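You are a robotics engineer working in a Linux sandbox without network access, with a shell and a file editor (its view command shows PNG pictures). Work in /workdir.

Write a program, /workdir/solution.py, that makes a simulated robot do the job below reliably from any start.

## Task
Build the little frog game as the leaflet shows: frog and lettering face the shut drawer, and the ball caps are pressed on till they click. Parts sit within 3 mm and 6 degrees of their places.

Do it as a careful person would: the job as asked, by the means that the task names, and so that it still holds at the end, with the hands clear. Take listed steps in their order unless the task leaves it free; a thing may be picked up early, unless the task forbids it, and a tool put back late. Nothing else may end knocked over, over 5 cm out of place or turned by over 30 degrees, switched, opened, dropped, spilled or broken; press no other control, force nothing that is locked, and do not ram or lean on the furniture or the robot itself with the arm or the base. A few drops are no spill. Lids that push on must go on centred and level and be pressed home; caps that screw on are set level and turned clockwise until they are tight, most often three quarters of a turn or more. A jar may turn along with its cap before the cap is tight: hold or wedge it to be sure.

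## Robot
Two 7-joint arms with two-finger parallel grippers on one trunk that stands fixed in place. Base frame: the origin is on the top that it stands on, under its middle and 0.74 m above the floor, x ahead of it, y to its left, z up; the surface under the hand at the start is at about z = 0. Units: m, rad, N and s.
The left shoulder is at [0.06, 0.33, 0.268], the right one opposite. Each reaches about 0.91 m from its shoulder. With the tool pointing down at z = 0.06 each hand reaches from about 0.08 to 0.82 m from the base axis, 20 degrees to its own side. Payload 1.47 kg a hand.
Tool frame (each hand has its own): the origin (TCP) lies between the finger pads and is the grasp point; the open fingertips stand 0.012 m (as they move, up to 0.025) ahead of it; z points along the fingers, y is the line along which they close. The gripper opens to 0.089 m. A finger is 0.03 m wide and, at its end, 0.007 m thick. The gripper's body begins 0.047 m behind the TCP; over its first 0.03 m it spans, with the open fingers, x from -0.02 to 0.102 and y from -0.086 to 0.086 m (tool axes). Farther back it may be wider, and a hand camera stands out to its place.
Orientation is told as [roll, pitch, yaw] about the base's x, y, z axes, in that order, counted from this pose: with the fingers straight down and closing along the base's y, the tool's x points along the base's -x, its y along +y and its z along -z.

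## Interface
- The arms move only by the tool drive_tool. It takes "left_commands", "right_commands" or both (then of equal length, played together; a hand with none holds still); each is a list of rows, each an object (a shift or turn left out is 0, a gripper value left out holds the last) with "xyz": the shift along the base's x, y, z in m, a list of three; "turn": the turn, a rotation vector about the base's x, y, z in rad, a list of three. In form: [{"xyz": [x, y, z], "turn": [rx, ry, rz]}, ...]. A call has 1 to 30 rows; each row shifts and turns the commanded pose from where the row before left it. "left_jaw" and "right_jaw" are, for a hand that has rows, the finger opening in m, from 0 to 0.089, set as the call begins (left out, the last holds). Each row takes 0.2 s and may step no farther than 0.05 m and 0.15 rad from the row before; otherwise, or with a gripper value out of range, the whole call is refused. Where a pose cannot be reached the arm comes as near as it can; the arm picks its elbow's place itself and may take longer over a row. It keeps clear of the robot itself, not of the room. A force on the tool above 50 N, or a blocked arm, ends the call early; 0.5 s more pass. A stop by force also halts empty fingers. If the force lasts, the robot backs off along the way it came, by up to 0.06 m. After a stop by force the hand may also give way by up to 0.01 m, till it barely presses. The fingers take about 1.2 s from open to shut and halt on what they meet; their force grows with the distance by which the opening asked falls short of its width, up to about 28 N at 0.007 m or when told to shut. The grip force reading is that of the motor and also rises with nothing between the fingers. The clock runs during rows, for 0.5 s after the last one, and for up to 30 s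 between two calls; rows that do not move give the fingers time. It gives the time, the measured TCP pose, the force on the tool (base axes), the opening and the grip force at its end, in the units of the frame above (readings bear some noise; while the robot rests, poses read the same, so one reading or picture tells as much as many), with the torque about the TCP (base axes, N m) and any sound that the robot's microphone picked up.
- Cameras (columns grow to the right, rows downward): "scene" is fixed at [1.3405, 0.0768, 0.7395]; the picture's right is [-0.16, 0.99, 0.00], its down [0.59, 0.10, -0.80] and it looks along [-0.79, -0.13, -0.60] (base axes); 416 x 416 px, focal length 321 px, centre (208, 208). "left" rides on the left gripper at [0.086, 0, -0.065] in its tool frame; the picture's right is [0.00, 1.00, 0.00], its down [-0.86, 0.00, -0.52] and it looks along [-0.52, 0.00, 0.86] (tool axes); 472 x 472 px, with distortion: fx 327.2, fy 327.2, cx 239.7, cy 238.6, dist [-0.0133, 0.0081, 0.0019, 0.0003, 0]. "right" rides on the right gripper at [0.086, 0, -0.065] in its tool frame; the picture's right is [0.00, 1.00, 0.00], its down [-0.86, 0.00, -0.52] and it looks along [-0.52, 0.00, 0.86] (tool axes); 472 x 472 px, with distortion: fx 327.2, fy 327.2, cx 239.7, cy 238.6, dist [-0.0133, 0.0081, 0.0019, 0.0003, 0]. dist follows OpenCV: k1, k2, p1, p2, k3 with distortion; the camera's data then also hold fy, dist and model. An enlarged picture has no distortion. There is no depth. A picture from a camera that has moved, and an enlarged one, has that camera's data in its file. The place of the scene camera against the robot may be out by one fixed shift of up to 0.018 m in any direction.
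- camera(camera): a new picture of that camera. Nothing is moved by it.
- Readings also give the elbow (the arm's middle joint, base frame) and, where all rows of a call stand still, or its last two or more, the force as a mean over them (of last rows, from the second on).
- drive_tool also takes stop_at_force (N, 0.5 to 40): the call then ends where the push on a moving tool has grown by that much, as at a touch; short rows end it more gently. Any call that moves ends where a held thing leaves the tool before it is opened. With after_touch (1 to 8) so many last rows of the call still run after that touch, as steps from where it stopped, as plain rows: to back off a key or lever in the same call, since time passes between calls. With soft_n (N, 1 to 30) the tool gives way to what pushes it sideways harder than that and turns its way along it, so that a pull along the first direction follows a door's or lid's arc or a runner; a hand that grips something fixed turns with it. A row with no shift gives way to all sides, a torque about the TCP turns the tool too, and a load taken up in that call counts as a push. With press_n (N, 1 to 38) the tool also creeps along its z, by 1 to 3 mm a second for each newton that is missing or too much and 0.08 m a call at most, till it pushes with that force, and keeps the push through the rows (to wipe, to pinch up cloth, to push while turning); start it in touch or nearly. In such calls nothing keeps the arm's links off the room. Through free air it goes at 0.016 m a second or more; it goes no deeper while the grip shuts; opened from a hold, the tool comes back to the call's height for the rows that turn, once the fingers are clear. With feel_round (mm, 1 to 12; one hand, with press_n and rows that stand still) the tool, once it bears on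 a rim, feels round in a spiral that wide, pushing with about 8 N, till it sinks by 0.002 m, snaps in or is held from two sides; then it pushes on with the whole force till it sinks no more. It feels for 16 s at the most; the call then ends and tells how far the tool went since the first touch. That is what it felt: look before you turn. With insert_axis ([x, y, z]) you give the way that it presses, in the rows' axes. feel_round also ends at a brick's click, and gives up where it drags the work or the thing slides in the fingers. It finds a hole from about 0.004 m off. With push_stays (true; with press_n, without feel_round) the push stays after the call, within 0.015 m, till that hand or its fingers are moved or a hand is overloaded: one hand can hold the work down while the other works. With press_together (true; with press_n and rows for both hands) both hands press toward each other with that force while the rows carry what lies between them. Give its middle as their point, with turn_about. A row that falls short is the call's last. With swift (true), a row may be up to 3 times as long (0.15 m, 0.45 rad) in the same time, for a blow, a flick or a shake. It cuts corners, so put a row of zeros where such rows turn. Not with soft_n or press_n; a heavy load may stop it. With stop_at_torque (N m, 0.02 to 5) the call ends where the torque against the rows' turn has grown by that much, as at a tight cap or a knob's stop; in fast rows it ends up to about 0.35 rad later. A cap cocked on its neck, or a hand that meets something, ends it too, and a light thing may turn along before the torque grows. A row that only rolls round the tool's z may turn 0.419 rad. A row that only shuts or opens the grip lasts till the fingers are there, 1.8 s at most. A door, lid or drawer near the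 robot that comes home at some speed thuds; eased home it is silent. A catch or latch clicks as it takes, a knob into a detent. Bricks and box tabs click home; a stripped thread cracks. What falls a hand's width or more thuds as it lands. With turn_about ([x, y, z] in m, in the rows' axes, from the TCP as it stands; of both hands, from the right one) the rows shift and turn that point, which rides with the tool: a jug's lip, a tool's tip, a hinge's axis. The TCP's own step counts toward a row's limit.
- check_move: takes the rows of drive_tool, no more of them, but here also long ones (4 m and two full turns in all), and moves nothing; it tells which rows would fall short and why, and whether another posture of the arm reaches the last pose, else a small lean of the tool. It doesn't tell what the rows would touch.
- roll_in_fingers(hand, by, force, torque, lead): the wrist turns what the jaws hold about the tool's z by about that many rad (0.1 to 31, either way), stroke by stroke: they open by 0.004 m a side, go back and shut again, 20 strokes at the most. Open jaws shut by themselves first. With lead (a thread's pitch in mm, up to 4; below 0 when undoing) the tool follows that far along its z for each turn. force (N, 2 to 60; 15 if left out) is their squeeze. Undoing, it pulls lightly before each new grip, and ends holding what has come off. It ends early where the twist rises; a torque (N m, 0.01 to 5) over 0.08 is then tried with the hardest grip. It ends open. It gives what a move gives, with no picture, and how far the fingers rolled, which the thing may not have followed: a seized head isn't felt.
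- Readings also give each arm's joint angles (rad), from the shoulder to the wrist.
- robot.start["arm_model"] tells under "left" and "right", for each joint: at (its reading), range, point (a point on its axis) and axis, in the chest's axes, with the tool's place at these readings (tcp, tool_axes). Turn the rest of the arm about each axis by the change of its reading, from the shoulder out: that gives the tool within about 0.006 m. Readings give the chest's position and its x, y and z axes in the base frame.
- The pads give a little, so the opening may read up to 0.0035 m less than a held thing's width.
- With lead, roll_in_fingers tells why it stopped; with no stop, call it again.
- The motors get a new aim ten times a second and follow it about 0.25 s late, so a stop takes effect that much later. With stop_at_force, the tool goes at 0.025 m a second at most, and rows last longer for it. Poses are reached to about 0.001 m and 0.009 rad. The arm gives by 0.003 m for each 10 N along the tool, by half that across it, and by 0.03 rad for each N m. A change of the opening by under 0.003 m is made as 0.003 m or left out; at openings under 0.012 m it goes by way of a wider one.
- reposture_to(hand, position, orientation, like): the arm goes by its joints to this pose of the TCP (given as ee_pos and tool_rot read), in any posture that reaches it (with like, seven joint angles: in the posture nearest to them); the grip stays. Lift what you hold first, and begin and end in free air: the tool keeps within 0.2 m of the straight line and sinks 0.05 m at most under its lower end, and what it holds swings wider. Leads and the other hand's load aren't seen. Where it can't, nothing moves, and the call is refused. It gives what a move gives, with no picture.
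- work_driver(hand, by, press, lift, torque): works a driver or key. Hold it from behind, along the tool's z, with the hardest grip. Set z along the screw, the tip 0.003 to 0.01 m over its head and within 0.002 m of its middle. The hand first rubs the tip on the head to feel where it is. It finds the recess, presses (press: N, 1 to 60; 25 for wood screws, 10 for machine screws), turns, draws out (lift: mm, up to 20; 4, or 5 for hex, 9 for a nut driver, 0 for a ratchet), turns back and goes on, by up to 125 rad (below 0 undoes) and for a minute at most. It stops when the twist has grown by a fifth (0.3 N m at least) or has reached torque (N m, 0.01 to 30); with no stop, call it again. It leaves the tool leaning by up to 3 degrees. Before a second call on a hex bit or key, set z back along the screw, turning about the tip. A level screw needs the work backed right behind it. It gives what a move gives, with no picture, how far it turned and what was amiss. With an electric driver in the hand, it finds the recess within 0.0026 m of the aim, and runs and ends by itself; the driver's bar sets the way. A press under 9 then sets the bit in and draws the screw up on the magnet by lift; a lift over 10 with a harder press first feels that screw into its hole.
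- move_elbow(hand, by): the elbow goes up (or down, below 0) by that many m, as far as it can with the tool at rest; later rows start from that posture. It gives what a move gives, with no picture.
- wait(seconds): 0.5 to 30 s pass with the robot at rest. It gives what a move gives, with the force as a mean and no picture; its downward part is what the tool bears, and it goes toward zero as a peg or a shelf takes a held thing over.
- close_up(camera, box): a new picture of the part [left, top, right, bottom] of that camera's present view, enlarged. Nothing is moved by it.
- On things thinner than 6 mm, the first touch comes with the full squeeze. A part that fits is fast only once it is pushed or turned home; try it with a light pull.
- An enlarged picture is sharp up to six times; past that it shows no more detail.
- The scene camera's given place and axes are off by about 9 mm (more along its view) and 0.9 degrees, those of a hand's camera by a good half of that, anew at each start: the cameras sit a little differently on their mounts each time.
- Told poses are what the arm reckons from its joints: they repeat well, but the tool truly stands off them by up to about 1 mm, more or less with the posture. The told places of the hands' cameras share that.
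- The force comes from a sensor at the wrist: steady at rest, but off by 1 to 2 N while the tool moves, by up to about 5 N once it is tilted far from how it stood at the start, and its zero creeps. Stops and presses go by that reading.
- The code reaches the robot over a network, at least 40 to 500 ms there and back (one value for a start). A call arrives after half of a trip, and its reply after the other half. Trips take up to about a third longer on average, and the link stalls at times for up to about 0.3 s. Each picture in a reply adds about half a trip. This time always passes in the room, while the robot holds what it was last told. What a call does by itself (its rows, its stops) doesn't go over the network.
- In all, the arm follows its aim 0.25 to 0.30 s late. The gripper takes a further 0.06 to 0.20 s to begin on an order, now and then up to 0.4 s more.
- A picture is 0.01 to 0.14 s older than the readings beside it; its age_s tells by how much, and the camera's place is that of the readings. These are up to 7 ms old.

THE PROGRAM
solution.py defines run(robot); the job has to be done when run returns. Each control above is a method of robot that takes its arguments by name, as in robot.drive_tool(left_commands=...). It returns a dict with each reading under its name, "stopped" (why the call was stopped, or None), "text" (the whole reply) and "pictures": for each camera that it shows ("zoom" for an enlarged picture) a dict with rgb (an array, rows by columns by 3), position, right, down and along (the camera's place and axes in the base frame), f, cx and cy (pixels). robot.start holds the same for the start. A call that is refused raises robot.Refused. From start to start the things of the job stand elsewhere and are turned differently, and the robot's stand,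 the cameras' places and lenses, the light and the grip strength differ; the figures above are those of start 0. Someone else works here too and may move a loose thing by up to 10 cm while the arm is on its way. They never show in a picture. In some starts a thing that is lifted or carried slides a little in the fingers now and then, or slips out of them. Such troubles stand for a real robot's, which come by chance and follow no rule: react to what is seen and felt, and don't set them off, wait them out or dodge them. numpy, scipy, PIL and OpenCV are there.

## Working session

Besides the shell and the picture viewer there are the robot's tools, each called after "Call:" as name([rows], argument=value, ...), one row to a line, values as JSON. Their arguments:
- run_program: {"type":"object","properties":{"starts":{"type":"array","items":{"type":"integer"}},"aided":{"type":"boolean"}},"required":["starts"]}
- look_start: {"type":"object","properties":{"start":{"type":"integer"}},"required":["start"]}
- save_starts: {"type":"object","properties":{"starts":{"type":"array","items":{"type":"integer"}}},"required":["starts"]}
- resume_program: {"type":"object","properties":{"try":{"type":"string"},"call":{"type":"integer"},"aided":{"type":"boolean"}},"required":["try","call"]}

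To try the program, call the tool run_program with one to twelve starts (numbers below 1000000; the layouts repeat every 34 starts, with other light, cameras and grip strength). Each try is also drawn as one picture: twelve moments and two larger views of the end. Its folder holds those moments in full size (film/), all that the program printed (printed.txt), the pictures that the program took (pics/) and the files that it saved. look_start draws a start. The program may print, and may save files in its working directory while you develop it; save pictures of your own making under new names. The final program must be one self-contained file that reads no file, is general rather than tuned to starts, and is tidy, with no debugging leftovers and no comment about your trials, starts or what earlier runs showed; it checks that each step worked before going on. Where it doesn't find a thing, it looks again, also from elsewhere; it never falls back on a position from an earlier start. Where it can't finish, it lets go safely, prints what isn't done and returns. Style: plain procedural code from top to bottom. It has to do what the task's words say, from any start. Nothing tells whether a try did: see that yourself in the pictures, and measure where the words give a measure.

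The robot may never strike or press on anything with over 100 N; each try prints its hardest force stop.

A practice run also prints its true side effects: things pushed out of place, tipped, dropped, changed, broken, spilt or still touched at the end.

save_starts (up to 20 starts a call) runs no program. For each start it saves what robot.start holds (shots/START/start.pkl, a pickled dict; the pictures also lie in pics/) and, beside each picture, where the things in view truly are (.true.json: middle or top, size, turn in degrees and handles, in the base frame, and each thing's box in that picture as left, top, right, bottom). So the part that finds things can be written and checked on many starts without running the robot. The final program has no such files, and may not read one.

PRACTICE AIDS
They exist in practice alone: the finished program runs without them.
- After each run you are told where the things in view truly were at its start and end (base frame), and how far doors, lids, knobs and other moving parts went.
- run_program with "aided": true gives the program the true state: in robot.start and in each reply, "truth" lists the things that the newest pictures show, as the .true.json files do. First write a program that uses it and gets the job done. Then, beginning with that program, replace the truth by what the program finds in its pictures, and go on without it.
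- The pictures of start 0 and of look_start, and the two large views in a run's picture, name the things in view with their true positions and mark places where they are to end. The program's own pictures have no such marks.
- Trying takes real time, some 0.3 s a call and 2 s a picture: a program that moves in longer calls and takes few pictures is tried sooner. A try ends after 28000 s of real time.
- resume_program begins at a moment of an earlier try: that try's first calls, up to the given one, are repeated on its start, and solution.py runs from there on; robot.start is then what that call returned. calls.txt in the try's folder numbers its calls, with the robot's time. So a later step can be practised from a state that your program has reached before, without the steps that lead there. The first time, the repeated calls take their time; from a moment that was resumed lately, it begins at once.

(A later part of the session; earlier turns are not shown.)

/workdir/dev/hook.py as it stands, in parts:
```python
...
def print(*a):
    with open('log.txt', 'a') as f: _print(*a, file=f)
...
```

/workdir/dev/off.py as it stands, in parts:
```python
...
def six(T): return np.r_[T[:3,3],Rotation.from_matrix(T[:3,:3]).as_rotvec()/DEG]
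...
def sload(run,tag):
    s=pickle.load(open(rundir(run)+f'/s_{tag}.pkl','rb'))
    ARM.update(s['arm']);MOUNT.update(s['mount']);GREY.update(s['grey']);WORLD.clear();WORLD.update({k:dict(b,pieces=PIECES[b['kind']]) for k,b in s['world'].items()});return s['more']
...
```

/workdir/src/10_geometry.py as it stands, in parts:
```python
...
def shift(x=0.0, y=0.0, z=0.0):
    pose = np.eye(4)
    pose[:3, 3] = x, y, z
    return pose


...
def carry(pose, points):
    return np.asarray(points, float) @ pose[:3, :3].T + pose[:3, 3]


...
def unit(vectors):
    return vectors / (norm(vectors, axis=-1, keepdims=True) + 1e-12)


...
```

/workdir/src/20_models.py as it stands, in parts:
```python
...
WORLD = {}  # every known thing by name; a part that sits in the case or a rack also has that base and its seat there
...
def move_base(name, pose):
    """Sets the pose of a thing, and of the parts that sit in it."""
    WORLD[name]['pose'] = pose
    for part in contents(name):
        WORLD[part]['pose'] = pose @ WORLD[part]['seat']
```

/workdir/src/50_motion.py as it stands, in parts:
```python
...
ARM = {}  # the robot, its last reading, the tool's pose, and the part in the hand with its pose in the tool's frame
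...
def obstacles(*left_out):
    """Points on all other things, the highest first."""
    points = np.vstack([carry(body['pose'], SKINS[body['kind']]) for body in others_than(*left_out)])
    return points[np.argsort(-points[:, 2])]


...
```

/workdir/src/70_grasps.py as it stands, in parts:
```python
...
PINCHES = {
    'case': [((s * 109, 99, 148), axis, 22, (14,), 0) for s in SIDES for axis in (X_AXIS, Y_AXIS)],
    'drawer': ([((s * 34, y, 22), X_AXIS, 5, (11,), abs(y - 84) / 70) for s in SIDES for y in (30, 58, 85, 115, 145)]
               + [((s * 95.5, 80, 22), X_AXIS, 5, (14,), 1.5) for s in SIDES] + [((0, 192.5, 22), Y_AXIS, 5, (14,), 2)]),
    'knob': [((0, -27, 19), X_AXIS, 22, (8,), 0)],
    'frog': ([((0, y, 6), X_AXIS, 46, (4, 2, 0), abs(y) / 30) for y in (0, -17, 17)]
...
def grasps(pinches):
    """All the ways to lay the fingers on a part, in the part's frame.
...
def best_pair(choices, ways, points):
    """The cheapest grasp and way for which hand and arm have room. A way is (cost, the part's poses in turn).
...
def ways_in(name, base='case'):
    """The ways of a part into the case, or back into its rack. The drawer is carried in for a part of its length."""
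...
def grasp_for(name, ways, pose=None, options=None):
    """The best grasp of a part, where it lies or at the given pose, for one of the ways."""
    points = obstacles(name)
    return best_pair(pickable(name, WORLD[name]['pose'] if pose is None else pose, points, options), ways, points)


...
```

```bash
cd /workdir; cat src/80_handling.py
```

```text
# ---------------------------------------------------------------- picking up and putting down

# How freely a fit may move each of these, from hardly to far: (reach, leeway).
BASE_TRIALS = [(3, (1.5, 1.5, 0.4, 0.002, 0.002, 0.008)), (8, (5, 5, 0.5, 0.002, 0.002, 0.03)), (25, on_table(25))]
HOLD_TRIALS = [(3, (0.5, 0.3, 0.4, 0.004, 0.01, 0.004)), (8, (4, 0.5, 4, 0.01, 0.15, 0.01)), (20, (10, 0.5, 10, 0.02, 0.4, 0.02))]
SEAT_TRIALS = [(4, (1, 1, 0.2, 0.004, 0.004, 0.015)), (8, (4, 4, 4, 0.1, 0.1, 0.1))]


def base_fit(name, views, trials, least=30):
    """The case or a rack as the views show it, or None if they don't show that many points of its outline."""
    pose = flat(*WORLD[name]['pose'][:2, 3], yaw_of(WORLD[name]['pose']))
    if name == 'case':
        body = best_fit(body_of(name, pose), views, others_than(name), trials)
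    else:
        body = best_fit(filled(name, pose), views, others_than(name, *contents(name)), trials)
    trace('refit', name, views[0]['camera'], body['score'], sum(m['total'] for m in body['matches']), six(inv(pose) @ body['pose']))
    return body if body['score'] > 0.5 and sum(len(match['points']) for match in body['matches']) > least else None


def refit(name, views, trials=BASE_TRIALS[:2]):
    """Corrects the pose of the case or a rack, and so of all that is in it; tells whether it is seen there."""
    body = base_fit(name, views, trials)
    if body:
        move_base(name, body['pose'])
    return bool(body)


def confirm(name):
    """Looks at a thing from where the hand is and corrects its pose. Gives the name of what isn't seen there, if any."""
    body = WORLD[name]
    if name == 'case':
        return None if refit(name, [look()]) else name
    if body.get('base') or body['kind'] in BOARDS:
        views, base = [look()], body['base']
        base_seen = not base or refit(base, views)
        found = best_fit(body, views, others_than(name), SEAT_TRIALS[:1])
        trace('confirm', name, found['score'], six(inv(body['pose']) @ found['pose']))
        if found['score'] < (0.4 if base_seen else 0.65):
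            return base if base == 'case' and not base_seen else name
        body.update(pose=found['pose'], seat=base and inv(WORLD[base]['pose']) @ found['pose'])
        return None
    middle, radius = extent(body)
    ends = turned([centred(body)], (0, 180) if body['kind'] == 'cap' else (0,))  # from afar, a cap's two ends look alike
    starts = turned(ends, (0, -12, 12, -24, 24, -36, 36))
    found = locate(body['kind'], [look('right', middle, radius + 25)], others_than(name), middle, 20, starts)
    trace('confirm', name, found['merit'], found['score'], six(inv(body['pose']) @ found['pose']))
    if found['merit'] < 0.6:
        return name
    body['pose'] = found['pose']
    return None


def apart(first, second):
    """How far the same thing at two poses lies from itself, at the most."""
    return norm(corners_of(first) - corners_of(second), axis=1).max()


def approach(name, choose):
    """Brings the open hand round a thing, with the grasp that choose gives for where it lies.

    A thing that can't be made out from the hand's last stop is trusted once a search has found it at the same place.
    """
    trusted = False
    for _ in range(6):
        grasp = choose()
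        if not grasp:
            return None
        trace('grasp', name, grasp['cost'], six(grasp['tool']), grasp['jaw'], grasp.get('swings'))
        ARM['used'].append((name, grasp['tool']))
        planned = dict(WORLD[name])
        travel(planned['pose'] @ grasp['tool'] @ shift(z=-STAND_OFF), grasp['jaw'])
        lost = confirm(name)
        if lost and not trusted:
            trusted = stays_put(lost)
        elif apart(planned, WORLD[name]) < 8:
            goal = WORLD[name]['pose'] @ grasp['tool']
            if not drive([goal @ shift(z=15 - STAND_OFF), goal], stop_at_force=5) and at(goal):
                return grasp
            drive([goal @ shift(z=-STAND_OFF)])
    raise Failed(f'the hand could not get at the {name}')


def flat_in_pads(hold, grasp):
    """The nearest hold that the pads allow: they leave a part free only to slide and turn in their plane."""
    slide = hold @ inv(grasp['hold'])
    return shift(slide[0, 3], 0, slide[2, 3]) @ spin(np.arctan2(slide[0, 2], slide[0, 0]) * Y_AXIS) @ grasp['hold']


def take(name, choose):
    """Grips a thing; gives the grasp, or None if there is none."""
    for _ in range(4):
        grasp = approach(name, choose)
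        if not grasp:
            return None
        set_jaw(0)
        if grasp.get('rough') and ARM['width'] > 8:
            grasp.update(span=ARM['width'], width=ARM['width'])
        if grasp['width'] - 3.5 < ARM['width'] < grasp['span'] + 3.5:
            off = inv(ARM['tool']) @ WORLD[name]['pose'] @ grasp['tool']
            ARM.update(held=name, hold=flat_in_pads(off @ grasp['hold'], grasp), grasp=dict(grasp, taken=ARM['tool']), heard='')
            WORLD[name]['base'] = None
            return grasp
        let_go(grasp['jaw'], STAND_OFF)
    shun(name)
    raise Failed(f'the {name} could not be gripped')


def let_go(width, back=55):
    if ARM['held']:
        move_base(ARM['held'], held_body()['pose'])
        ARM['held'] = None
    set_jaw(width)
    drive([ARM['tool'] @ shift(z=-back)], pace=15, stop_at_force=15)


def check_grip():
    if abs(ARM['width'] - ARM['grasp']['width']) > 0.5 * ARM['grasp']['width'] or 'left the tool' in (ARM['reading']['stopped'] or ''):
        raise Failed(f"the {ARM['held']} slipped from the fingers")


def lift():
    """Lifts the held part off; a board that was pinched at a slant swings into line as it rises."""
    top = corners_of(WORLD[ARM['held']])[:, 2].max()
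    drive([raised(ARM['tool'], top + 10) if ARM['grasp'].get('swings') else shift(z=25) @ ARM['tool']], stop_at_force=15)
    check_grip()


def measure_hold(views, trials=HOLD_TRIALS, enough=0.55):
    """Finds the held part, which may have slid or turned between the pads; short of a good enough fit, it searches widely.

    Tells whether the part is seen.
    """
    ARM['hold'] = flat_in_pads(ARM['hold'], ARM['grasp'])
    part, others, tool = held_body(), others_than(), ARM['tool']
    views = [dict(view, screens=view['screens'][:-1]) for view in views]
    best = best_fit(part, views, others, trials, tool, 0.15)
    trace('hold', len(views), best['score'], six(inv(tool) @ best['pose'] @ inv(part['pose']) @ tool))
    if best['score'] < enough:
        pads = tool @ shift(z=finger_tip(ARM['width']) - 12)
        slides = [pads @ shift(x, 0, z) @ spin(turn * Y_AXIS) @ inv(pads)
                  for x, z in ((0, 0), (-9, 0), (9, 0), (0, 9)) for turn in np.linspace(-0.6, 0.6, 9)]
        slid = max((fit(dict(part, pose=slide @ part['pose']), views, others, *HOLD_TRIALS[1], tool, 0.15) for slide in slides),
                   key=lambda found: found['score'])
        trace('hold wide', slid['score'], six(inv(tool) @ slid['pose'] @ inv(part['pose']) @ tool))
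        best = slid if slid['score'] > best['score'] + 0.15 else best
    if best['score'] > 0.35:
        ARM['hold'] = inv(tool) @ best['pose']
    return best['score'] > 0.35


def inspect_hold():
    """Shows the held part to the scene camera, which then sees any slide that the hand's camera can't.

    A cap is shown between the fingers, since they hide it from the side; all else is shown broadside.
    """
    turns = (30, -30, 0, 150, -150) if WORLD[ARM['held']]['kind'] == 'cap' else (90, -90, 60, -60, 120, -120)
    place = WORLD['case']['pose'][:3, 3]
    sight = told_eye(ARM['start']['pictures']['scene'])[:3, 3] - place
    poses = [raised(upright(*place, np.arctan2(sight[1], sight[0]) + turn * DEG), 130) for turn in turns]
    points, boxes = obstacles(), moving_boxes()
    for pose in [shift(z=rise) @ pose for rise in (0, 40, 80, 120) for pose in poses]:
        _, room, chain = (each[0] for each in postures([pose]))
        if room > 0.05 and gap_at(points, pose, chain, boxes, 30) > 25:
            travel(pose)
            break
    middle, radius = extent(held_body())
    if not measure_hold([look(), look('scene', middle, radius + 40)], enough=0.85):
        raise Failed(f"the {ARM['held']} isn't seen in the hand")


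def views_at(base):
    """Views of the held part at the case or rack that it is to go in, lined up with that, and whether that is seen there."""
    own = look()
    middle, radius = extent(held_body())
    seen = ARM['held'] != 'drawer' and refit(base, [own])
    if seen:
        scene = look('scene', middle - [0, 0, 25], radius + 60)
        found = base_fit(base, [scene], [(4, (2, 2, 0.01, 1e-4, 1e-4, 1e-4))], 8)
    else:
        scene = look('scene', extent(WORLD[base])[0], 1.7 * extent(WORLD[base])[1])
        found = base_fit(base, [scene], BASE_TRIALS)
        if found and base == 'case' and apart(body_of(base, found['pose']), WORLD[base]) > 2:
            move_base(base, found['pose'])
    if found:
        scene['centre'] = scene['centre'] + project(scene, carry(found['pose'] @ inv(WORLD[base]['pose']), middle)) - project(scene, middle)
    return [own, scene], bool(seen or found) or base != 'case'


def follow(way, beyond, force):
    """Moves the held part slowly along a straight way and a little beyond, till it meets something."""
    ahead = unit(way[-1][:3, 3] - way[0][:3, 3])
    drive([pose @ inv(ARM['hold']) for pose in (shift(*ahead * 5) @ way[0], shift(*ahead * beyond) @ way[-1])], 2.5, stop_at_force=force)
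    check_grip()
    trace('follow', six(inv(way[-1]) @ held_body()['pose']))


def shortfall(way):
    """How far the held part stands before the end of a way."""
    return (way[-1] - held_body()['pose'])[:3, 3] @ unit(way[-1][:3, 3] - way[0][:3, 3])


def ease_down(way):
    """A board that binds in its grooves pushes the hand aside at each stop, so it is sent on from there as long as it gains."""
    before = np.inf
    while 2 < shortfall(way) < before - 1:
        before = shortfall(way)
        drive([shift(z=-before - 3) @ ARM['tool']], 2.5, stop_at_force=5)
        check_grip()
        trace('eased', six(inv(way[-1]) @ held_body()['pose']))
    return shortfall(way) < 9


def present_grasp():
    return dict(ARM['grasp'], hold=ARM['hold'], reserve=-0.06)


def hover(name, base, inspected):
    """Brings the held part to the start of its way in, as measured there. Gives that way.

    The cameras may see the part badly there, so a seeming slide is checked in the open.
    """
    trusted = False
    for _ in range(6):
        pair = best_pair([present_grasp()], ways_in(name, base), obstacles())
        if not pair:
            raise Failed(f'the {name} has no way in as it is held')
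        planned = WORLD[base]['pose']
        travel(pair['way'][0] @ inv(ARM['hold']))
        views, seen = views_at(base)
        if not seen and not trusted:
            trusted = stays_put(base)
            continue
        before = held_body()
        seen = measure_hold(views, *((HOLD_TRIALS[:1], 0) if inspected else ()))
        if not seen and name == 'drawer':
            raise Failed("the drawer isn't seen in the hand")
        way = [WORLD[base]['pose'] @ inv(planned) @ pose for pose in pair['way']]
        if not inspected and name != 'drawer' and (not seen or apart(before, held_body()) > 4):
            inspect_hold()
            inspected = True
        elif apart(held_body(), dict(before, pose=way[0])) < 9:
            return way
    raise Failed(f'the {name} could not be lined up')


def press_cap(way, may_feel):
    """Presses the held cap on to its pin, for which it may first feel round; tells whether it clicked."""
    down = [0, 0, -1]
    if may_feel and 3 < shortfall(way) < 12 and 'snap' not in ARM['heard']:
        stay(2, press_n=18, feel_round=5, insert_axis=down)
    for force in (12, 20, 28, 38):
        if 'snap' not in ARM['heard'] and abs(shortfall(way)) < 3.5 and norm((way[-1] - held_body()['pose'])[:2, 3]) < 7:
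            stay(8, press_n=force, insert_axis=down)
            check_grip()
    trace('pressed', shortfall(way), ARM['heard'])
    return 'snap' in ARM['heard']


NUDGES = [(0, 0), (0, 0), (-1.5, 0), (1.5, 0), (0, -1.5), (0, 1.5), (0, 0), (-1.8, -1.8), (1.8, 1.8), (-1.8, 1.8), (1.8, -1.8)]


def put_in(name, base='case'):
    """Lowers or slides the held part in and lets go; where it catches, it is measured and lined up anew."""
    kind = WORLD[name]['kind']
    for attempt, (x, y) in enumerate(NUDGES[1:] if kind == 'drawer' else NUDGES):
        inspected = attempt in (1, 6) and kind != 'drawer'
        if inspected:
            inspect_hold()
        way = hover(name, base, inspected)
        nudge = shift(*WORLD[base]['pose'][:3, :3] @ ((y, 0, x) if kind == 'drawer' else (x, y, 0)))
        follow([nudge @ pose for pose in way], *((0, 4) if kind == 'drawer' else (3, 5)))
        seat = inv(WORLD[base]['pose']) @ way[-1]
        drop = min(abs(seat[2, 3] - place[2, 3]) for place in seats(name, base))
        seat = shift(0, -shortfall(way) * (kind == 'drawer'), -drop) @ seat
        if kind == 'drawer':
            went_in = seat[1, 3] > -245
        elif kind == 'cap':
            went_in = press_cap(way, attempt > 0)
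        elif kind in BOARDS:
            went_in = ease_down(way)
        else:
            went_in = shortfall(way) < min(3, 6.5 - drop)
        if went_in:
            let_go(ARM['grasp']['width'] + 8)
            WORLD[name].update(base=base, seat=seat, pose=WORLD[base]['pose'] @ seat, pressed=True)
            return
        stay(1)
        drive([way[0] @ inv(ARM['hold'])], pace=15, stop_at_force=20)
        check_grip()
    raise Failed(f'the {name} would not go in')


def set_down(pose):
    """Lays the held part on the table."""
    name, way = ARM['held'], way_down(pose)[0][1]
    travel(way[0] @ inv(ARM['hold']))
    measure_hold([look()])
    follow(way, 3, 3)
    let_go(ARM['grasp']['jaw'])
    WORLD[name]['pose'] = shift(*extent(WORLD[name])[0][:2]) @ centred(dict(WORLD[name], pose=pose))
    if name == 'frog' and pose[2, 2] < 0.99:
        find_again(name)


def put_back():
    """Sets the held part down where it was taken from; the table straightens it if it has turned between the pads."""
    tool = ARM['grasp']['taken']
    measure_hold([look()])
    travel(shift(z=20 - lowest(tool, *moving_boxes())) @ tool)
    drive([tool], 2.5, stop_at_force=8)
    ARM['hold'] = inv(ARM['tool']) @ WORLD[ARM['held']]['pose']
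    let_go(ARM['grasp']['jaw'])


def rack_pair(name, choices):
    """The best of the grasps for putting a part back into its rack, if it has one.

    A board that stands there already is stood more upright, or else turned round.
    """
    body, points = WORLD[name], obstacles(name)
    ways = ways_in(name, body['rack']) if 'rack' in body else []
    rises = [poses[0][2, 2] - body['pose'][2, 2] if body['base'] else 1 for _, poses in ways]
    better = [way for way, rise in zip(ways, rises) if rise > 0.5]
    about = [way for way, rise in zip(ways, rises) if abs(rise) < 0.2 and way[1][0][:3, 1] @ body['pose'][:3, 1] < 0]
    return best_pair(choices, better, points) or best_pair(choices, about if body['kind'] in BOARDS else [], points)


def drag(name):
    """Draws a part that the fingers can't get round toward more room, with their tips on its top."""
    def choose():
        points = obstacles(name)
        choices = pickable(name, WORLD[name]['pose'], points, touches(WORLD[name]), 300)
        return best_pair([dict(touch, jaw=0) for touch in choices], ways_out(name), points)

    touch = approach(name, choose)
    if not touch:
        shun(name)
        raise Failed(f'there is no way to move the {name}')
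    move, push = touch['way'][-1] @ inv(touch['way'][0]), dict(press_n=max(1, 5 + ARM['force'][2]), insert_axis=[0, 0, -1])
    trace('drag', move[:3, 3])
    stay(6, **push)
    drive([move @ ARM['tool']], 2.5, stop_at_force=12, **push)
    let_go(0)
    WORLD[name]['pose'] = move @ WORLD[name]['pose']
    find_again(name)


def move_aside(name, kept_free):
    """Puts a part back into its rack, or else lays it down at a handy place."""
    def choose():
        body, points = WORLD[name], obstacles(name)
        choices = pickable(name, body['pose'], points, edge_grasps(body['kind']) if body['kind'] in BOARDS else None)
        pair = rack_pair(name, choices)
        if pair or body['kind'] in BOARDS:
            return pair and dict(pair, racked=True)
        pose = place_aside(name, choices, kept_free)
        if pose is not None:
            return best_pair(choices, way_down(pose), points)
        return next(iter(pickable(name, body['pose'], points, rough_grasps(body), 40)), None)

    grasp = take(name, choose)
    if not grasp:
        return drag(name)
    lift()
    if grasp.get('swings'):
        inspect_hold()
    if grasp.get('racked'):
        put_in(name, WORLD[name]['rack'])
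    elif grasp.get('rough'):
        lay_anywhere(kept_free)
        find_again(name)
    else:
        set_down(grasp['way'][-1])


def lay_anywhere(kept_free=None):
    """Lowers what the hand holds on to a free place of the table, whichever way up it is, and lets go."""
    name = ARM['held']
    places = free_spots(name, corners_of(WORLD['case']) if kept_free is None else kept_free)
    if not places:
        return put_back()
    tool = upright(*places[0], 0, azimuth(places[0]) + PI)
    travel(shift(z=35 - lowest(tool, *moving_boxes())) @ tool)
    drive([shift(z=finger_tip(ARM['width']) + 2) @ tool], 2.5, stop_at_force=3)
    let_go(min(89, ARM['width'] + 14))
    WORLD[name]['lost'] = True


def free_hand():
    """After a mishap: puts away what the hand still holds, or looks for what has fallen out of it."""
    name = ARM['held']
    set_jaw(0)
    if name == 'case':
        let_go(ARM['grasp']['jaw'])
    elif ARM['width'] < 2.5:
        WORLD[name].update(pose=held_body()['pose'], lost=True, pressed='snap' in ARM['heard'])
        ARM['held'] = None
        find_again(name)
    elif name == 'drawer':
        put_back()
    elif ARM['grasp'].get('stubborn') and WORLD[name]['kind'] not in BOARDS:
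        lay_anywhere()
    else:
        ARM['grasp']['stubborn'] = True
        inspect_hold()
        if rack_pair(name, [present_grasp()]):
            return put_in(name, WORLD[name]['rack'])
        pose = None if WORLD[name]['kind'] in BOARDS else place_aside(name, [present_grasp()], corners_of(WORLD['case']))
        if pose is None:
            raise Failed(f'there is no place for the {name}')
        set_down(pose)
```

```bash
cd /workdir; cat src/90_steps.py; cat dev/hook.py; ls runs/046_start440 | grep -v '^v_' | head -40
```

```text
# ---------------------------------------------------------------- the steps of the leaflet

PATIENCE = 2000  # seconds that one step may take


def check_case():
    """Measures the case anew from above."""
    for _ in visits(lookout(WORLD['case']['pose'][:3, 3], turn) for turn in (140, 220, 60)):
        if refit('case', [look()], BASE_TRIALS[2:]) and not confirm('case'):
            return calibrate_scene()
        find_again('case')
    raise Failed('the case could not be measured')


def walk_case(path):
    start = path[0]
    grasp = take('case', lambda: walking_grasp(path) if apart(WORLD['case'], body_of('case', start)) < 12 else None)
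    if grasp:
        post = inv(grasp['hold'])[:3, 3]
        drive([pose @ inv(ARM['hold']) for pose in strokes_along(grasp['path'], post)], stop_at_force=22)
        let_go(grasp['jaw'])
    check_case()


def clear_lane():
    """Moves small parts and the case till the drawer has a free way in."""
    for _ in range(16):
        path, in_way = plan_lane()
        trace('lane', len(path), six(inv(path[0]) @ path[-1]), in_way)
        if not in_way and len(path) == 1:
            return
        for name in in_way:
            move_aside(name, swept_area(path))
        if len(path) > 1:
            walk_case(path[:14])
        else:
            check_case()
    raise Failed('the way for the drawer could not be cleared')


def fetch(name):
    """Picks a part up so that it can go in; where no grasp allows that, it is first put down at a better place."""
    for _ in range(4):
        if name == 'drawer':
            clear_lane()
        if take(name, lambda: grasp_for(name, ways_in(name))):
            return lift()
        move_aside(name, corners_of(WORLD['case']))
    raise Failed(f'no grasp was found for the {name}')


def knob_grasp(way):
    return grasp_for('drawer', [(0, [WORLD['drawer']['pose']] + way)], options=grasps(PINCHES['knob']))


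def shut_drawer():
    """Eases the drawer shut, with the open fingers against its front on both sides of the knob."""
    grasp = approach('drawer', lambda: knob_grasp([WORLD['case']['pose'] @ seats('drawer')[0]]))
    if not grasp:
        raise Failed("the drawer's front is out of reach")
    shut = WORLD['case']['pose'] @ seats('drawer')[0]
    drive([shut @ shift(y=-6) @ inv(grasp['hold'])], 3, stop_at_force=5)
    drive([shut @ shift(y=12) @ inv(grasp['hold'])], 1, stop_at_force=3)
    trace('shut', six(inv(shut) @ ARM['tool'] @ grasp['hold']))
    back = shift(*-15 * shut[:3, 1]) @ ARM['tool']
    drive([back, back @ shift(z=-STAND_OFF)], 15)
    WORLD['drawer'].update(seat=seats('drawer')[0], pose=shut)


def open_drawer():
    """Draws the drawer right out by its knob and sets it on the table; where it catches, it is eased to and fro."""
    def way_out():
        return [WORLD['case']['pose'] @ shift(0, -305 - HOVER, height) for height in (FLOOR, 0)]

    for name in lying_in(carry(WORLD['case']['pose'], LANE), 16):
        move_aside(name, carry(WORLD['case']['pose'], LANE))
    if not take('drawer', lambda: knob_grasp(way_out())):
        raise Failed("the drawer's knob is out of reach")
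    out, down = (pose @ inv(ARM['hold']) for pose in way_out())
    for force in (4, 4, 6, 6, 9, 9):
        if not drive([out], 2.5, stop_at_force=force):
            drive([down], 2.5, stop_at_force=4)
            break
        check_grip()
        drive([shift(*12 * WORLD['case']['pose'][:3, 1]) @ ARM['tool']], 2.5, stop_at_force=4)
    let_go(ARM['grasp']['jaw'])
    check_case()
    note_base('drawer')
    if WORLD['drawer']['base']:
        shut_drawer()
        raise Failed('the drawer is jammed')
    find_again('drawer')


def at_seat(name):
    """Whether a part, as last seen, is in its place in the case."""
    body, case = WORLD[name], WORLD['case']['pose']
    return any(norm(body['pose'][:3, 3] - (case @ seat)[:3, 3]) < 2.6 and norm(turn_between(body['pose'], case @ seat)) < 9 * DEG
               for seat in seats(name))


LEAST_SCORE = {'bridge': 0.28}  # seen from above, the glossy sides of a bridge look grey


def seen_near_seat(name, views, trials):
    """Corrects the pose of a part in the case; tells whether the views show it."""
    body = WORLD[name]
    found = best_fit(body, views, others_than(name), trials, WORLD['case']['pose'])
    trace('seat', name, len(views), found['score'], sum(m['total'] for m in found['matches']), six(inv(body['pose']) @ found['pose']))
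    seen = found['score'] > LEAST_SCORE.get(body['kind'], 0.5)
    if seen:
        body.update(pose=found['pose'], seat=inv(WORLD['case']['pose']) @ found['pose'])
    return seen


def check_seat(name, views):
    """Makes sure that a part sits in its place, with a closer look where the views leave a doubt."""
    body, planned = WORLD[name], WORLD[name]['seat']
    if seen_near_seat(name, views, SEAT_TRIALS[:1]) and at_seat(name):
        return
    trace('DOUBT', name)
    body.update(seat=planned, pose=WORLD['case']['pose'] @ planned)
    middle, radius = extent(body)
    views = close_views(middle, radius + 70)
    if not refit('case', views[:-1] or views):
        check_case()
    trials = SEAT_TRIALS + [(40, (2, 40, 0.5, 0.004, 0.004, 0.02))] * (name == 'drawer')
    if not seen_near_seat(name, views, trials):
        find_again(name)
    note_base(name)
    if not at_seat(name):
        raise Failed(f"the {name} isn't in its place")


def note_base(name):
    """Counts a part as being in the case, or not, by where it was last seen. A cap counts only once it was pressed on."""
    body = WORLD[name]
    seat = inv(WORLD['case']['pose']) @ body['pose']
    if name == 'drawer':
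        inside = abs(seat[0, 3]) < 6 and -260 < seat[1, 3] < -100 and abs(yaw_of(seat)) < 0.1
    else:
        inside = at_seat(name) and (body['kind'] != 'cap' or body.get('pressed'))
    body.update(base='case' if inside else None, seat=seat, pressed=inside)


def fell_through(name):
    """Whether a part may have gone through a hole of the deck: it was seen down there, or isn't seen anywhere."""
    body = WORLD[name]
    corners = carry(inv(WORLD['case']['pose']), corners_of(body))
    sunk = abs(corners.mean(0)[:2]).max() < 100 and corners[:, 2].max() < DECK + 6
    return body['kind'] in ('cap', 'post') and (body.get('searches') == 1 if body.get('lost') else sunk)


def take_stock(name):
    """Frees the hand and makes sure of where a part is. The drawer is taken out for one that may lie in it."""
    body = WORLD[name]
    if ARM['held']:
        free_hand()
    if WORLD['drawer'].get('base') and fell_through(name):
        body['searches'] = 2
        open_drawer()
        body.update(lost=True, pose=shift(*extent(WORLD['drawer'])[0]))
    if body.get('lost'):
        find_again(name)
    if not body.get('base'):
        note_base(name)


def fit_part(name):
    """Does one step of the leaflet; after any mishap it takes stock and tries again."""
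    body, trouble = WORLD[name], None
    ARM['deadline'] = ARM['reading']['time_s'] + PATIENCE
    for _ in range(12):
        if body.get('searches', 0) > 2:
            break
        try:
            take_stock(name)
            if body['base'] != 'case':
                fetch(name)
                put_in(name)
            if name == 'drawer' and not at_seat(name):
                shut_drawer()
            views = [look()]
            refit('case', views)
            return check_seat(name, views)
        except (Failed, ARM['robot'].Refused) as mishap:
            trace('TROUBLE', mishap)
            trouble = mishap
    raise GivenUp(trouble)


def inspect_game():
    """Looks the finished game over; gives the parts that aren't in their places."""
    ARM['deadline'] = np.inf
    views = close_views(*extent(WORLD['case']))
    refit('case', views[:-1] or views)
    amiss = []
    for name in PARTS:
        try:
            check_seat(name, views)
        except Failed:
            amiss.append(name)
    return amiss


def clear_hand():
    """Lets go of anything that is still held, and takes the hand up and away."""
    ARM['deadline'] = np.inf
    for release in (free_hand, lay_anywhere, put_back):
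        if ARM['held']:
            with contextlib.suppress(Failed, ARM['robot'].Refused):
                release()
    with contextlib.suppress(Failed, ARM['robot'].Refused):
        travel(raised(ARM['tool'], 300))


def run(robot):
    begin(robot)
    to_do = list(PARTS)
    try:
        survey()
        for _ in range(3):
            while to_do:
                fit_part(to_do[0])
                to_do.pop(0)
            to_do = inspect_game()
            if not to_do:
                break
    except (Failed, GivenUp, robot.Refused) as trouble:
        print(f'Stopped: {trouble}.')
    clear_hand()
    undone = [name for name in PARTS if name in to_do or not at_seat(name)]
    print('Not done: ' + ', '.join(undone) + '.' if undone else 'The game is built.')
# ---- development hooks
import pickle as _pickle, time as _time, glob as _glob, traceback as _tb
np.set_printoptions(precision=1, suppress=True, linewidth=200)
_print = print
def print(*a):
    with open('log.txt', 'a') as f: _print(*a, file=f)
DEV = dict(calls=0, views=0, truth=None, quiet=False)
def six(T): return np.r_[T[:3,3], Rotation.from_matrix(T[:3,:3]).as_rotvec()/DEG]
_KIND={'game case':'case','score drawer':'drawer','frog':'frog','ball cap':'cap','mill wheel':'wheel','mill post':'post','bridge':'bridge','back board':'back','side board':'side','leaflet':'leaflet'}
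def true_body(t):
    k=_KIND[t['name']];c=1000*np.array(t['centre']);T=flat(c[0],c[1],t['yaw']*DEG,c[2])
    if k=='leaflet': return body_of(k,flat(c[0],c[1],t['yaw']*DEG)@shift(0,-96.5,0))
    if k=='cap' and t['tilt']>45: T=T@spin(PI/2*Y_AXIS)
    co=corners_of(body_of(k,np.eye(4)));m=(co.min(0)+co.max(0))/2
    if k=='case': m[2]=88.5
    return body_of(k,T@shift(*-m))
class _Proxy:
    def __init__(s, robot): s._r = robot; s.start = robot.start; s.Refused = robot.Refused
    def __getattr__(s, name):
        f = getattr(s._r, name)
        def call(**kw):
            DEV['calls'] += 1
            r = f(**kw)
            if r.get('truth'): DEV['truth'] = r['truth']
            if name in ('camera', 'close_up'): return r
            extra = [l for l in r['text'].split('\n') if l.split(':')[0] not in r and 'joints allow' not in l and l.strip()]
            opts = {k: (round(v, 4) if isinstance(v, float) else v) for k, v in kw.items() if 'commands' not in k and k not in ('position', 'orientation', 'like')}
            print('   #%d %.0fs %s' % (DEV['calls'], r['time_s'], name[:5]), len(kw.get('right_commands', [])), opts or '', 1000*np.array(r['right_ee_pos']), 'F', np.array(r['right_force']),
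                  'w %.1f' % (1000*r['right_width']), 'j', np.array(r['right_joint angles'])[[2, 6]], (r['stopped'] or '')[:95], extra or '', 'HEARD ' + r['heard'] if r.get('heard') else '')
            return r
        return call
_look = look
def look(camera='right', middle=None, radius=None):
    DEV['truth'] = None
    v = _look(camera, middle, radius); DEV['views'] += 1; v['n'] = DEV['views']
    _pickle.dump(dict(view={k: (x if k != 'rgb' else x.astype(np.float16)) for k, x in v.items() if k not in ('masks', 'screens')}, joints=ARM['reading']['right_joint angles'], tool=ARM['tool'], width=ARM['width'], truth=DEV['truth'], grey=dict(GREY), mount=dict(MOUNT),
        world={k: _lean(b) for k, b in WORLD.items()}, held=ARM['held'], hold=ARM['hold'], call=DEV['calls']), open('v_%03d.pkl' % DEV['views'], 'wb'))
    print('   #%d view %d %s' % (DEV['calls'], DEV['views'], camera))
    return v
def _lean(b): return {k: x for k, x in b.items() if k not in ('matches', 'pieces')}
def save_state(tag, **more):
    print('=== STATE', tag, 'call', DEV['calls'])
    arm = {k: x for k, x in ARM.items() if k not in ('robot', 'reading')}
    _pickle.dump(dict(arm=arm, world={k: _lean(b) for k, b in WORLD.items()}, mount=MOUNT, grey=GREY, dev=dict(DEV), more=more), open('s_%s.pkl' % tag, 'wb'))
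def load_state(robot, run, tag):
    a = str(run).split('.')
    s = _pickle.load(open(_glob.glob('/workdir/runs/%03d_start%s/s_%s.pkl' % (int(a[0]), a[1] if len(a) > 1 else '*', tag))[0], 'rb'))
    ARM.update(s['arm'], robot=robot); ARM.setdefault('heard', ''); ARM.setdefault('deadline', np.inf); ARM.setdefault('used', []); MOUNT.update(s['mount']); GREY.update(s['grey']); DEV.update(s['dev'])
    WORLD.clear(); WORLD.update({k: dict(b, pieces=PIECES[b['kind']]) for k, b in s['world'].items()})
    ARM.setdefault('sightings', [])
    if robot is not None: note(robot.start)
    return s['more']
def trace(*a): print('  *', *[round(float(x), 2) if isinstance(x, float) else x for x in a])
def truth(kind):
    look()
    return [(np.array(t['centre'])*1000, t['yaw'], t.get('tilt')) for t in DEV['truth'] or [] if _KIND[t['name']] == kind]
def load_view(robot, run, tag, n):
    load_state(robot, run, tag); a = str(run).split('.')
    d = _pickle.load(open('/workdir/runs/%03d_start%s/v_%03d.pkl' % (int(a[0]), a[1], n), 'rb'))
    WORLD.clear(); WORLD.update({k: dict(b, pieces=PIECES[b['kind']]) for k, b in d['world'].items()})
    ARM.update(held=d['held'], hold=d['hold']); DEV.update(calls=d['call'], views=n)
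    if d['held']: ARM.update(grasp=dict(hold=d['hold'], width=d['width'], jaw=d['width'] + 14, cost=0), origin=dict(WORLD[d['held']]))
calls.txt
film
film.png
log.txt
pics
printed.txt
s_again359.pkl
s_again398.pkl
s_again418.pkl
s_again48.pkl
s_again548.pkl
s_again577.pkl
s_again801.pkl
s_again916.pkl
s_back.pkl
s_bridge1.pkl
s_bridge2.pkl
s_drawer.pkl
s_frog.pkl
s_post1.pkl
s_post2.pkl
s_wheel.pkl
solution.py
```

```bash
cd /workdir; export OMP_NUM_THREADS=1 OPENBLAS_NUM_THREADS=1; cat > /tmp/r.py <<'E'
exec(open('/workdir/dev/off.py').read())
import time
trace=lambda *a:None
sload('46.440','back')
def ok(name,res):
    ch=[dict(g,reserve=res) for g in grasps(PINCHES[WORLD[name]['kind']])]
    t=time.time();p=best_pair(ch,ways_in(name),obstacles(name));return (round(p['cost'],1) if p else None),round(time.time()-t,1)
c0=WORLD['case']['pose'].copy();out=unit((c0[:3,3]-ARM['shoulder'])*[1,1,0])
print(six(c0), ARM['shoulder'])
for d in (0,-10,-20,-30,-45,-60):
    move_base('case',shift(*out*d)@c0)
    r=lambda p:round(norm(carry(WORLD['case']['pose'],p)[:2]-ARM['shoulder'][:2]))
    t=time.time()
    g=[grasp_for(n,ways_in(n)) for n in('back','side 1','side 2','cap 1','cap 2')]
    print(d,'back r',r((0,99,0)),ok('back',0),ok('back',.05),ok('back',.12),'sides',r((-109,20,0)),r((109,20,0)),ok('side 1',.05),ok('side 2',.05),'caps',r((-110,100,0)),r((110,100,0)),[x and round(x['cost'],1) for x in g], round(time.time()-t,1),flush=True)
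E
timeout 500 python /tmp/r.py
```

```text
[531.66   2.87   0.88   0.03   0.02 -49.35] [  60.1 -330.   268. ]
0 back r 676 (None, 0.1) (None, 0.1) (None, 0.1) sides 597 617 (np.float64(0.0), 0.0) (np.float64(0.0), 0.0) caps 677 694 [None, None, np.float64(0.0), np.float64(2.3), np.float64(2.4)] 5.6
-10 back r 666 (np.float64(0.6), 0.0) (np.float64(0.8), 0.1) (np.float64(1.7), 0.1) sides 587 607 (np.float64(0.0), 0.0) (np.float64(0.0), 0.0) caps 667 685 [np.float64(0.9), None, np.float64(0.0), np.float64(2.3), np.float64(2.4)] 5.4
-20 back r 656 (np.float64(0.3), 0.0) (np.float64(0.3), 0.0) (np.float64(0.3), 0.0) sides 577 597 (np.float64(0.0), 0.0) (np.float64(0.0), 0.0) caps 657 675 [np.float64(0.3), None, np.float64(0.0), np.float64(2.3), np.float64(2.4)] 5.2
-30 back r 646 (np.float64(0.1), 0.0) (np.float64(0.1), 0.0) (np.float64(0.1), 0.0) sides 568 587 (np.float64(0.0), 0.0) (np.float64(0.0), 0.0) caps 647 665 [np.float64(0.1), None, np.float64(0.0), np.float64(2.3), np.float64(2.4)] 5.2
-45 back r 631 (np.float64(-0.0), 0.0) (np.float64(-0.0), 0.0) (np.float64(-0.0), 0.0) sides 553 572 (np.float64(0.0), 0.1) (np.float64(0.0), 0.0) caps 633 650 [np.float64(-0.0), None, np.float64(0.0), np.float64(2.3), np.float64(2.4)] 5.5
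-60 back r 616 (np.float64(-0.0), 0.0) (np.float64(-0.0), 0.0) (np.float64(-0.0), 0.0) sides 538 558 (np.float64(0.0), 0.0) (np.float64(0.0), 0.0) caps 618 635 [np.float64(-0.0), None, np.float64(0.0), np.float64(2.3), np.float64(2.4)] 5.4
```

```bash
cd /workdir; cat src/50_motion.py
```

```text
# ---------------------------------------------------------------- moving

class Failed(Exception):
    """A step didn't work out."""


class GivenUp(Exception):
    """A step isn't worth another try."""


ARM = {}  # the robot, its last reading, the tool's pose, and the part in the hand with its pose in the tool's frame
DOWN = spin(PI * Y_AXIS)
CRUISE = 215.0  # what is carried this high passes over everything but the leaflet


def note(reading):
    axes = Rotation.from_euler('xyz', reading['right_tool_rot']).as_matrix() @ DOWN[:3, :3]
    ARM.update(reading=reading, tool=frame(axes, 1000 * np.array(reading['right_ee_pos']) + ARM['offset']),
               width=1000 * reading['right_width'], force=np.array(reading['right_force']))
    ARM['heard'] += reading.get('heard') or ''
    return reading['stopped']


def forward(joints, side='right'):
    """Tool poses for rows of joint angles, with the direction of each joint's axis and a point on it."""
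    model = ARM['start']['arm_model'][side]
    poses = np.tile(shift(*1000 * np.array(ARM['start']['chest position'])), (len(joints), 1, 1))
    axes, points = [], []
    for axis, point, angles in zip(unit(np.array(model['axis'])), 1000 * np.array(model['point']), (np.array(joints) - model['at']).T):
        axes.append(poses[:, :3, :3] @ axis)
        points.append(poses[:, :3, :3] @ point + poses[:, :3, 3])
        cross = np.cross(np.eye(3), axis)
        step = np.tile(np.eye(4), (len(joints), 1, 1))
        step[:, :3, :3] += np.multiply.outer(np.sin(angles), cross) + np.multiply.outer(1 - np.cos(angles), cross @ cross)
        step[:, :3, 3] = point - step[:, :3, :3] @ point
        poses = poses @ step
    return poses @ frame(np.transpose(model['tool_axes']), 1000 * np.array(model['tcp'])), np.stack(axes, 1), np.stack(points, 1)


def postures(poses):
    """For each of the tool poses: the joint angles with the elbow up, their room to the limits, and the joints' places."""
    poses = np.array(poses)
    joints = np.tile([0, 0.2, 0, 1.5, 0, 1.3, 0], (len(poses), 1))
    joints[:, 0] = np.arctan2(*(poses[:, :2, 3] - ARM['shoulder'][:2]).T[::-1])
    roll = forward(joints)[0][:, :3, :3].transpose(0, 2, 1) @ poses[:, :3, :3]
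    joints[:, 6] = np.arctan2(roll[:, 1, 0] - roll[:, 0, 1], roll[:, 0, 0] + roll[:, 1, 1])
    for _ in range(14):
        now, axes, points = forward(joints)
        turn = now[:, :3, :3].transpose(0, 2, 1), poses[:, :3, :3].transpose(0, 2, 1)
        error = np.c_[(poses - now)[:, :3, 3] / 300, np.cross(*turn).sum(1) / 2]
        slopes = np.concatenate([np.cross(axes, now[:, None, :3, 3] - points) / 300, axes], 2)
        slopes[:, 2] = 0
        step = (slopes @ np.linalg.solve(slopes.transpose(0, 2, 1) @ slopes + 1e-4 * np.eye(6), error[..., None]))[..., 0]
        joints += step / np.maximum(1, 2 * abs(step).max(1, keepdims=True))
    joints[:, 6] = (joints[:, 6] + PI) % (2 * PI) - PI
    low, high = np.array(ARM['start']['arm_model']['right']['range']).T
    low = np.maximum(low + 0.08, [-9, -9, -9, 0.68, -2.2, 0.2, -9])
    high = np.minimum(high - 0.08, [9, 9, 9, 9, 2.2, 2.4, 9])
    room = np.minimum(joints - low, high - joints).min(1)
    return joints, np.where(norm(error, axis=1) < 0.002, room, -1), points


def others_than(*names):
    """The things whose places are known, less these and what the hand holds."""
    return [body for name, body in WORLD.items() if name not in names and name != ARM['held'] and not body.get('lost')]


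def obstacles(*left_out):
    """Points on all other things, the highest first."""
    points = np.vstack([carry(body['pose'], SKINS[body['kind']]) for body in others_than(*left_out)])
    return points[np.argsort(-points[:, 2])]


def above(points, height):
    return points[:bisect.bisect(points, -height, key=lambda point: -point[2])]


def box_gap(points, pose, low, high, limit):
    """The least distance from the points to any of the boxes, counted up to the limit."""
    local = (points - pose[:3, 3]) @ pose[:3, :3]
    for axis in (1, 0, 2):
        local = local[(local[:, axis] > low[:, axis].min() - limit) & (local[:, axis] < high[:, axis].max() + limit)]
    local = local[:, None]
    return np.sqrt((np.maximum(np.maximum(low - local, local - high), 0) ** 2).sum(2).min(initial=limit ** 2))


def arm_gap(points, chain):
    """The least distance from the arm's links to the points."""
    chain = np.vstack([(chain[0] + chain[3]) / 2, chain[[3, 4, 6]]])
    points = above(points, chain[:, 2].min() - 80)[::3]
    points = points[norm(points[:, :2] - ARM['shoulder'][:2], axis=1) > 70]
    gaps = [norm(points - a - np.outer(np.clip((points - a) @ (b - a) / norm(b - a) ** 2, 0, 1), b - a), axis=1).min(initial=999)
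            for a, b in zip(chain, chain[1:])]
    return min(*gaps, *chain[:, 2]) - 58


def gap_at(points, pose, chain, boxes, limit):
    """The gap that the boxes at this pose and the arm keep from the points, counted up to the limit."""
    return min(box_gap(above(points, lowest(pose, *boxes) - limit), pose, *boxes, limit), arm_gap(points, chain))


def moving_boxes():
    """The boxes of the hand, and one round what it holds."""
    low, high = hand_boxes(ARM['width'])
    if ARM['held']:
        corners = corners_of(dict(WORLD[ARM['held']], pose=ARM['hold']))
        low, high = np.vstack([low, corners.min(0)]), np.vstack([high, corners.max(0)])
    return low, high


def lowest(poses, low, high):
    """The height of the lowest corner of the boxes, at each of the poses."""
    ups = np.array(poses)[..., 2, None, :3]
    return np.minimum(ups * low, ups * high).sum(-1).min(-1) + np.array(poses)[..., 2, 3]


def drive(poses, pace=45.0, **options):
    """Takes the tool through the poses, by at most pace mm a row. Gives the reason if it was stopped."""
    rows, last = [], ARM['tool']
    for pose in poses:
        move, turn = pose[:3, 3] - last[:3, 3], turn_between(last, pose)
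        count = int(max(norm(move), norm(turn) * 320) / pace) + 1
        rows += [dict(xyz=(move / count / 1000).tolist(), turn=(turn / count).tolist())] * count
        last = pose
    for first in range(0, len(rows), 30):
        if note(ARM['robot'].drive_tool(right_commands=rows[first:first + 30], **options)):
            break
    return ARM['reading']['stopped']


def stay(rows=2, **options):
    return note(ARM['robot'].drive_tool(right_commands=[{}] * rows, **options))


def set_jaw(width):
    stay(2, right_jaw=float(np.clip(width, 0, 89)) / 1000)
    for _ in range(4):
        before = ARM['width']
        stay(1)
        if abs(ARM['width'] - before) < 0.3:
            break


def raised(pose, height):
    """The pose lifted till all of the hand is at that height, and drawn in as far as the arm's reach asks."""
    pose = shift(z=max(0, height - lowest(pose, *moving_boxes()))) @ pose
    inward = unit((ARM['shoulder'] - pose[:3, 3]) * [1, 1, 0])
    options = [shift(*inward * step) @ pose for step in (0, 15, 30, 50, 75, 100, 140, 180, -30, -60, -100)]
    return options[np.argmax(postures(options)[1] > -0.06)]


def route(stations):
    """For each leg between the stations, the poses along which the joints turn evenly, and the joints' places."""
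    joints = postures(stations)[0]
    roll = ARM['reading']['right_joint angles'][6]
    ends = np.where(np.arange(len(joints)) < len(joints) / 2, roll, joints[-1, 6])
    joints[:, 6] += 2 * PI * np.round((ends - joints[:, 6]) / (2 * PI))
    legs = []
    for start, goal, first, last in zip(stations, stations[1:], joints, joints[1:]):
        count = int(max(abs(last - first).max() / 0.06, norm(goal[:3, 3] - start[:3, 3]) / 20)) + 1
        poses, _, chains = forward(np.linspace(first, last, count + 1)[1:])
        line = np.linspace(start[:3, 3], goal[:3, 3], count + 1)[1:]
        straight = slice(0 if norm(goal[:2, 3] - start[:2, 3]) < 190 else 2, 3)
        poses[:, straight, 3] = line[:, straight]
        poses[-1] = goal
        legs.append((list(poses), list(chains)))
    return legs


def thinned(poses):
    """As few of the poses as rows of full length need."""
    kept = [ARM['tool']]
    for pose, following in zip(poses, poses[1:]):
        if norm(following[:3, 3] - kept[-1][:3, 3]) > 44 or norm(turn_between(kept[-1], following)) > 0.137:
            kept.append(pose)
    return kept[1:] + poses[-1:]


def lowered(poses, points, boxes):
    """The poses of a route, let down as far as there is room, so that a part that slips doesn't fall far."""
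    needs = []
    for pose in poses[:-1]:
        options = [shift(z=-depth) @ pose for depth in np.arange(0, max(1, lowest(pose, *boxes) - 40), 20)]
        clear = itertools.takewhile(lambda each: each[1] > -0.06 and gap_at(points, each[0], each[2], boxes, 30) > 27,
                                    zip(options, *postures(options)[1:]))
        needs.append(min((option[2, 3] for option, _, _ in clear), default=pose[2, 3]))
    needs = ndimage.grey_dilation(needs + [poses[-1][2, 3]], structure=np.minimum(0, 50 - 25 * abs(np.arange(-8, 9))), mode='nearest')
    return [shift(z=min(0, need - pose[2, 3])) @ pose for need, pose in zip(needs, poses)]


def free_route(goal):
    """A way to the goal that keeps clear of everything: the poses up and over, and those down."""
    points, boxes, start = obstacles(), moving_boxes(), ARM['tool']
    near = norm(goal[:2, 3] - start[:2, 3]) < 30 and norm(turn_between(start, goal)) < 0.35
    best = -np.inf, None, None
    for pull, height in [(0, 0)] * int(near) + list(itertools.product((0, 0.5, 0.9), (CRUISE, CRUISE + 50, CRUISE + 100))):
        first, last = raised(start, height), raised(goal, height)
        detour = [raised(shift(*pull * (WORKPLACE - pose[:2, 3])) @ pose, height) for pose in (first, last) if pull]
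        legs = route([start, first, *detour, last, goal])
        poses, chains = (sum((leg[k] for leg in legs), []) for k in (0, 1))
        gaps = np.array([gap_at(points, pose, chain, boxes, 30) for pose, chain in zip(poses, chains)])
        ends = np.minimum(*(norm(np.array(poses)[:, :3, 3] - end[:3, 3], axis=1) for end in (start, goal)))
        margin = (gaps - np.clip(ends / 12 - 1, 0.5, 18)).min()
        if margin > best[0] + 2 * bool(pull) and (not pull or postures(detour)[1].min() > -0.06):
            best = margin, poses, len(legs[-1][0])
        if best[0] >= 0:
            break
    margin, poses, down = best
    if margin < -15:
        raise Failed('there is no free way for the hand')
    if ARM['held'] and extent(held_body())[1] < 60:
        poses = lowered(poses, points, boxes)
    return poses[:-down], poses[-down:]


def travel(goal, jaw=None):
    """Takes the tool through free air to the goal: up, over, and gently down."""
    if ARM['reading']['time_s'] > ARM['deadline']:
        raise GivenUp('a step was tried again and again without success')
    options = {} if jaw is None else dict(right_jaw=jaw / 1000)
    for _ in range(3):
        over, down = free_route(goal)
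        stopped = None if all(at(pose) for pose in over) else drive(thinned(over), **options)
        if not stopped and not at(goal):
            straighten()
            stopped = drive(thinned(down), stop_at_force=10, **options)
        if stopped and 'blocked' not in stopped:
            raise Failed(f'the hand was {stopped}')
        straighten()
        if at(goal):
            if jaw is not None and abs(ARM['width'] - jaw) > 2:
                set_jaw(jaw)
            return
    raise Failed('the hand did not arrive')


def at(pose):
    return norm(pose[:3, 3] - ARM['tool'][:3, 3]) < 3 and norm(turn_between(pose, ARM['tool'])) < 0.03


def reposture(side, joints):
    pose = forward([joints], side)[0][0]
    angles = Rotation.from_matrix((pose @ DOWN)[:3, :3]).as_euler('xyz')
    note(ARM['robot'].reposture_to(hand=side, position=(pose[:3, 3] / 1000).tolist(), orientation=angles.tolist(), like=list(joints)))


def straighten():
    """The elbow wanders off to a side as the arm follows rows; this brings it back."""
    joints, room, chain = (each[0] for each in postures([ARM['tool']]))
    if norm(1000 * np.array(ARM['reading']['right_elbow']) - chain[3]) > 30:
        note(ARM['robot'].move_elbow(hand='right', by=0.3))
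    if abs(ARM['reading']['right_joint angles'][2]) > 0.7 and room > 0:
        poses, _, chains = forward(np.linspace(ARM['reading']['right_joint angles'], joints, 8))
        points, boxes = obstacles(), moving_boxes()
        if min(min(gap_at(points, pose, links, boxes, 70), lowest(pose, *boxes)) for pose, links in zip(poses, chains)) > 60:
            with contextlib.suppress(ARM['robot'].Refused):
                reposture('right', joints.tolist())


def park_left_arm():
    for swing in (-0.9, -1.6, -2.3):
        reposture('left', [swing, 0.35, 0, 0.9, 0, 1.5, -1])


def held_body():
    return body_of(WORLD[ARM['held']]['kind'], ARM['tool'] @ ARM['hold'])


def look(camera='right', middle=None, radius=None):
    """A new view, enlarged round a ball if one is given."""
    lens = ARM['start']['pictures'][camera]
    size = len(lens['rgb'])
    centre, half = np.full(2, size / 2), size / 2
    if middle is not None:
        eye = ARM['tool'] @ ARM['lens'] if camera == 'right' else told_eye(lens)
        spot = carry(inv(eye @ MOUNT[camera]), middle)
        depth = max(spot[2], 1)
        half = np.clip(lens['f'] * radius * norm(spot) / depth ** 2, size / 12, size / 2)
        centre = np.clip([lens['cx'], lens['cy']] + lens['f'] * spot[:2] / depth, half, size - half)
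    left, top, side = int(centre[0] - half), int(centre[1] - half), int(2 * half)
    reply = ARM['robot'].close_up(camera=camera, box=[left, top, left + side, top + side])
    picture = reply['pictures']['zoom']
    ARM['heard'] += reply.get('heard') or ''
    if camera == 'right':
        ARM['tool'] = told_eye(picture) @ inv(ARM['lens'])
        ARM['sightings'].append((ARM['tool'][:3, :3], 1000 * np.subtract(picture['position'], ARM['reading']['right_ee_pos'])))
    screens = [hand_body(ARM['tool'], ARM['width'])]
    if camera == 'scene':
        screens.append(arm_body(forward([ARM['reading']['right_joint angles']])[2][0], ARM['tool']))
    return view_of(picture, camera, screens + ([held_body()] if ARM['held'] else []))


def place_lens():
    """From the pictures so far: where the hand's camera is told to sit on the tool, and the steady level offset of the readings."""
    axes, gaps = zip(*ARM['sightings'])
    slopes = np.vstack([np.c_[turn, X_AXIS, Y_AXIS] for turn in axes])
    values = np.linalg.lstsq(slopes, np.concatenate(gaps), rcond=None)[0]
    ARM.update(lens=frame(ARM['lens'][:3, :3], values[:3]), offset=np.r_[values[3:], 0])
    note(ARM['reading'])


def begin(robot):
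    ARM.update(robot=robot, start=robot.start, held=None, hold=None, heard='', used=[], sightings=[], deadline=np.inf)
    poses, _, points = forward([robot.start['arm_model']['right']['at']])
    ARM.update(shoulder=points[0, 0], lens=inv(poses[0]) @ told_eye(robot.start['pictures']['right']), offset=np.zeros(3))
    note(robot.start)
    WORLD.clear()
    WORLD['robot'] = body_of('robot', np.eye(4))
    for camera in MOUNT:
        MOUNT[camera] = np.eye(4)
        GREY[camera] = table_grey(robot.start['pictures'][camera])
```

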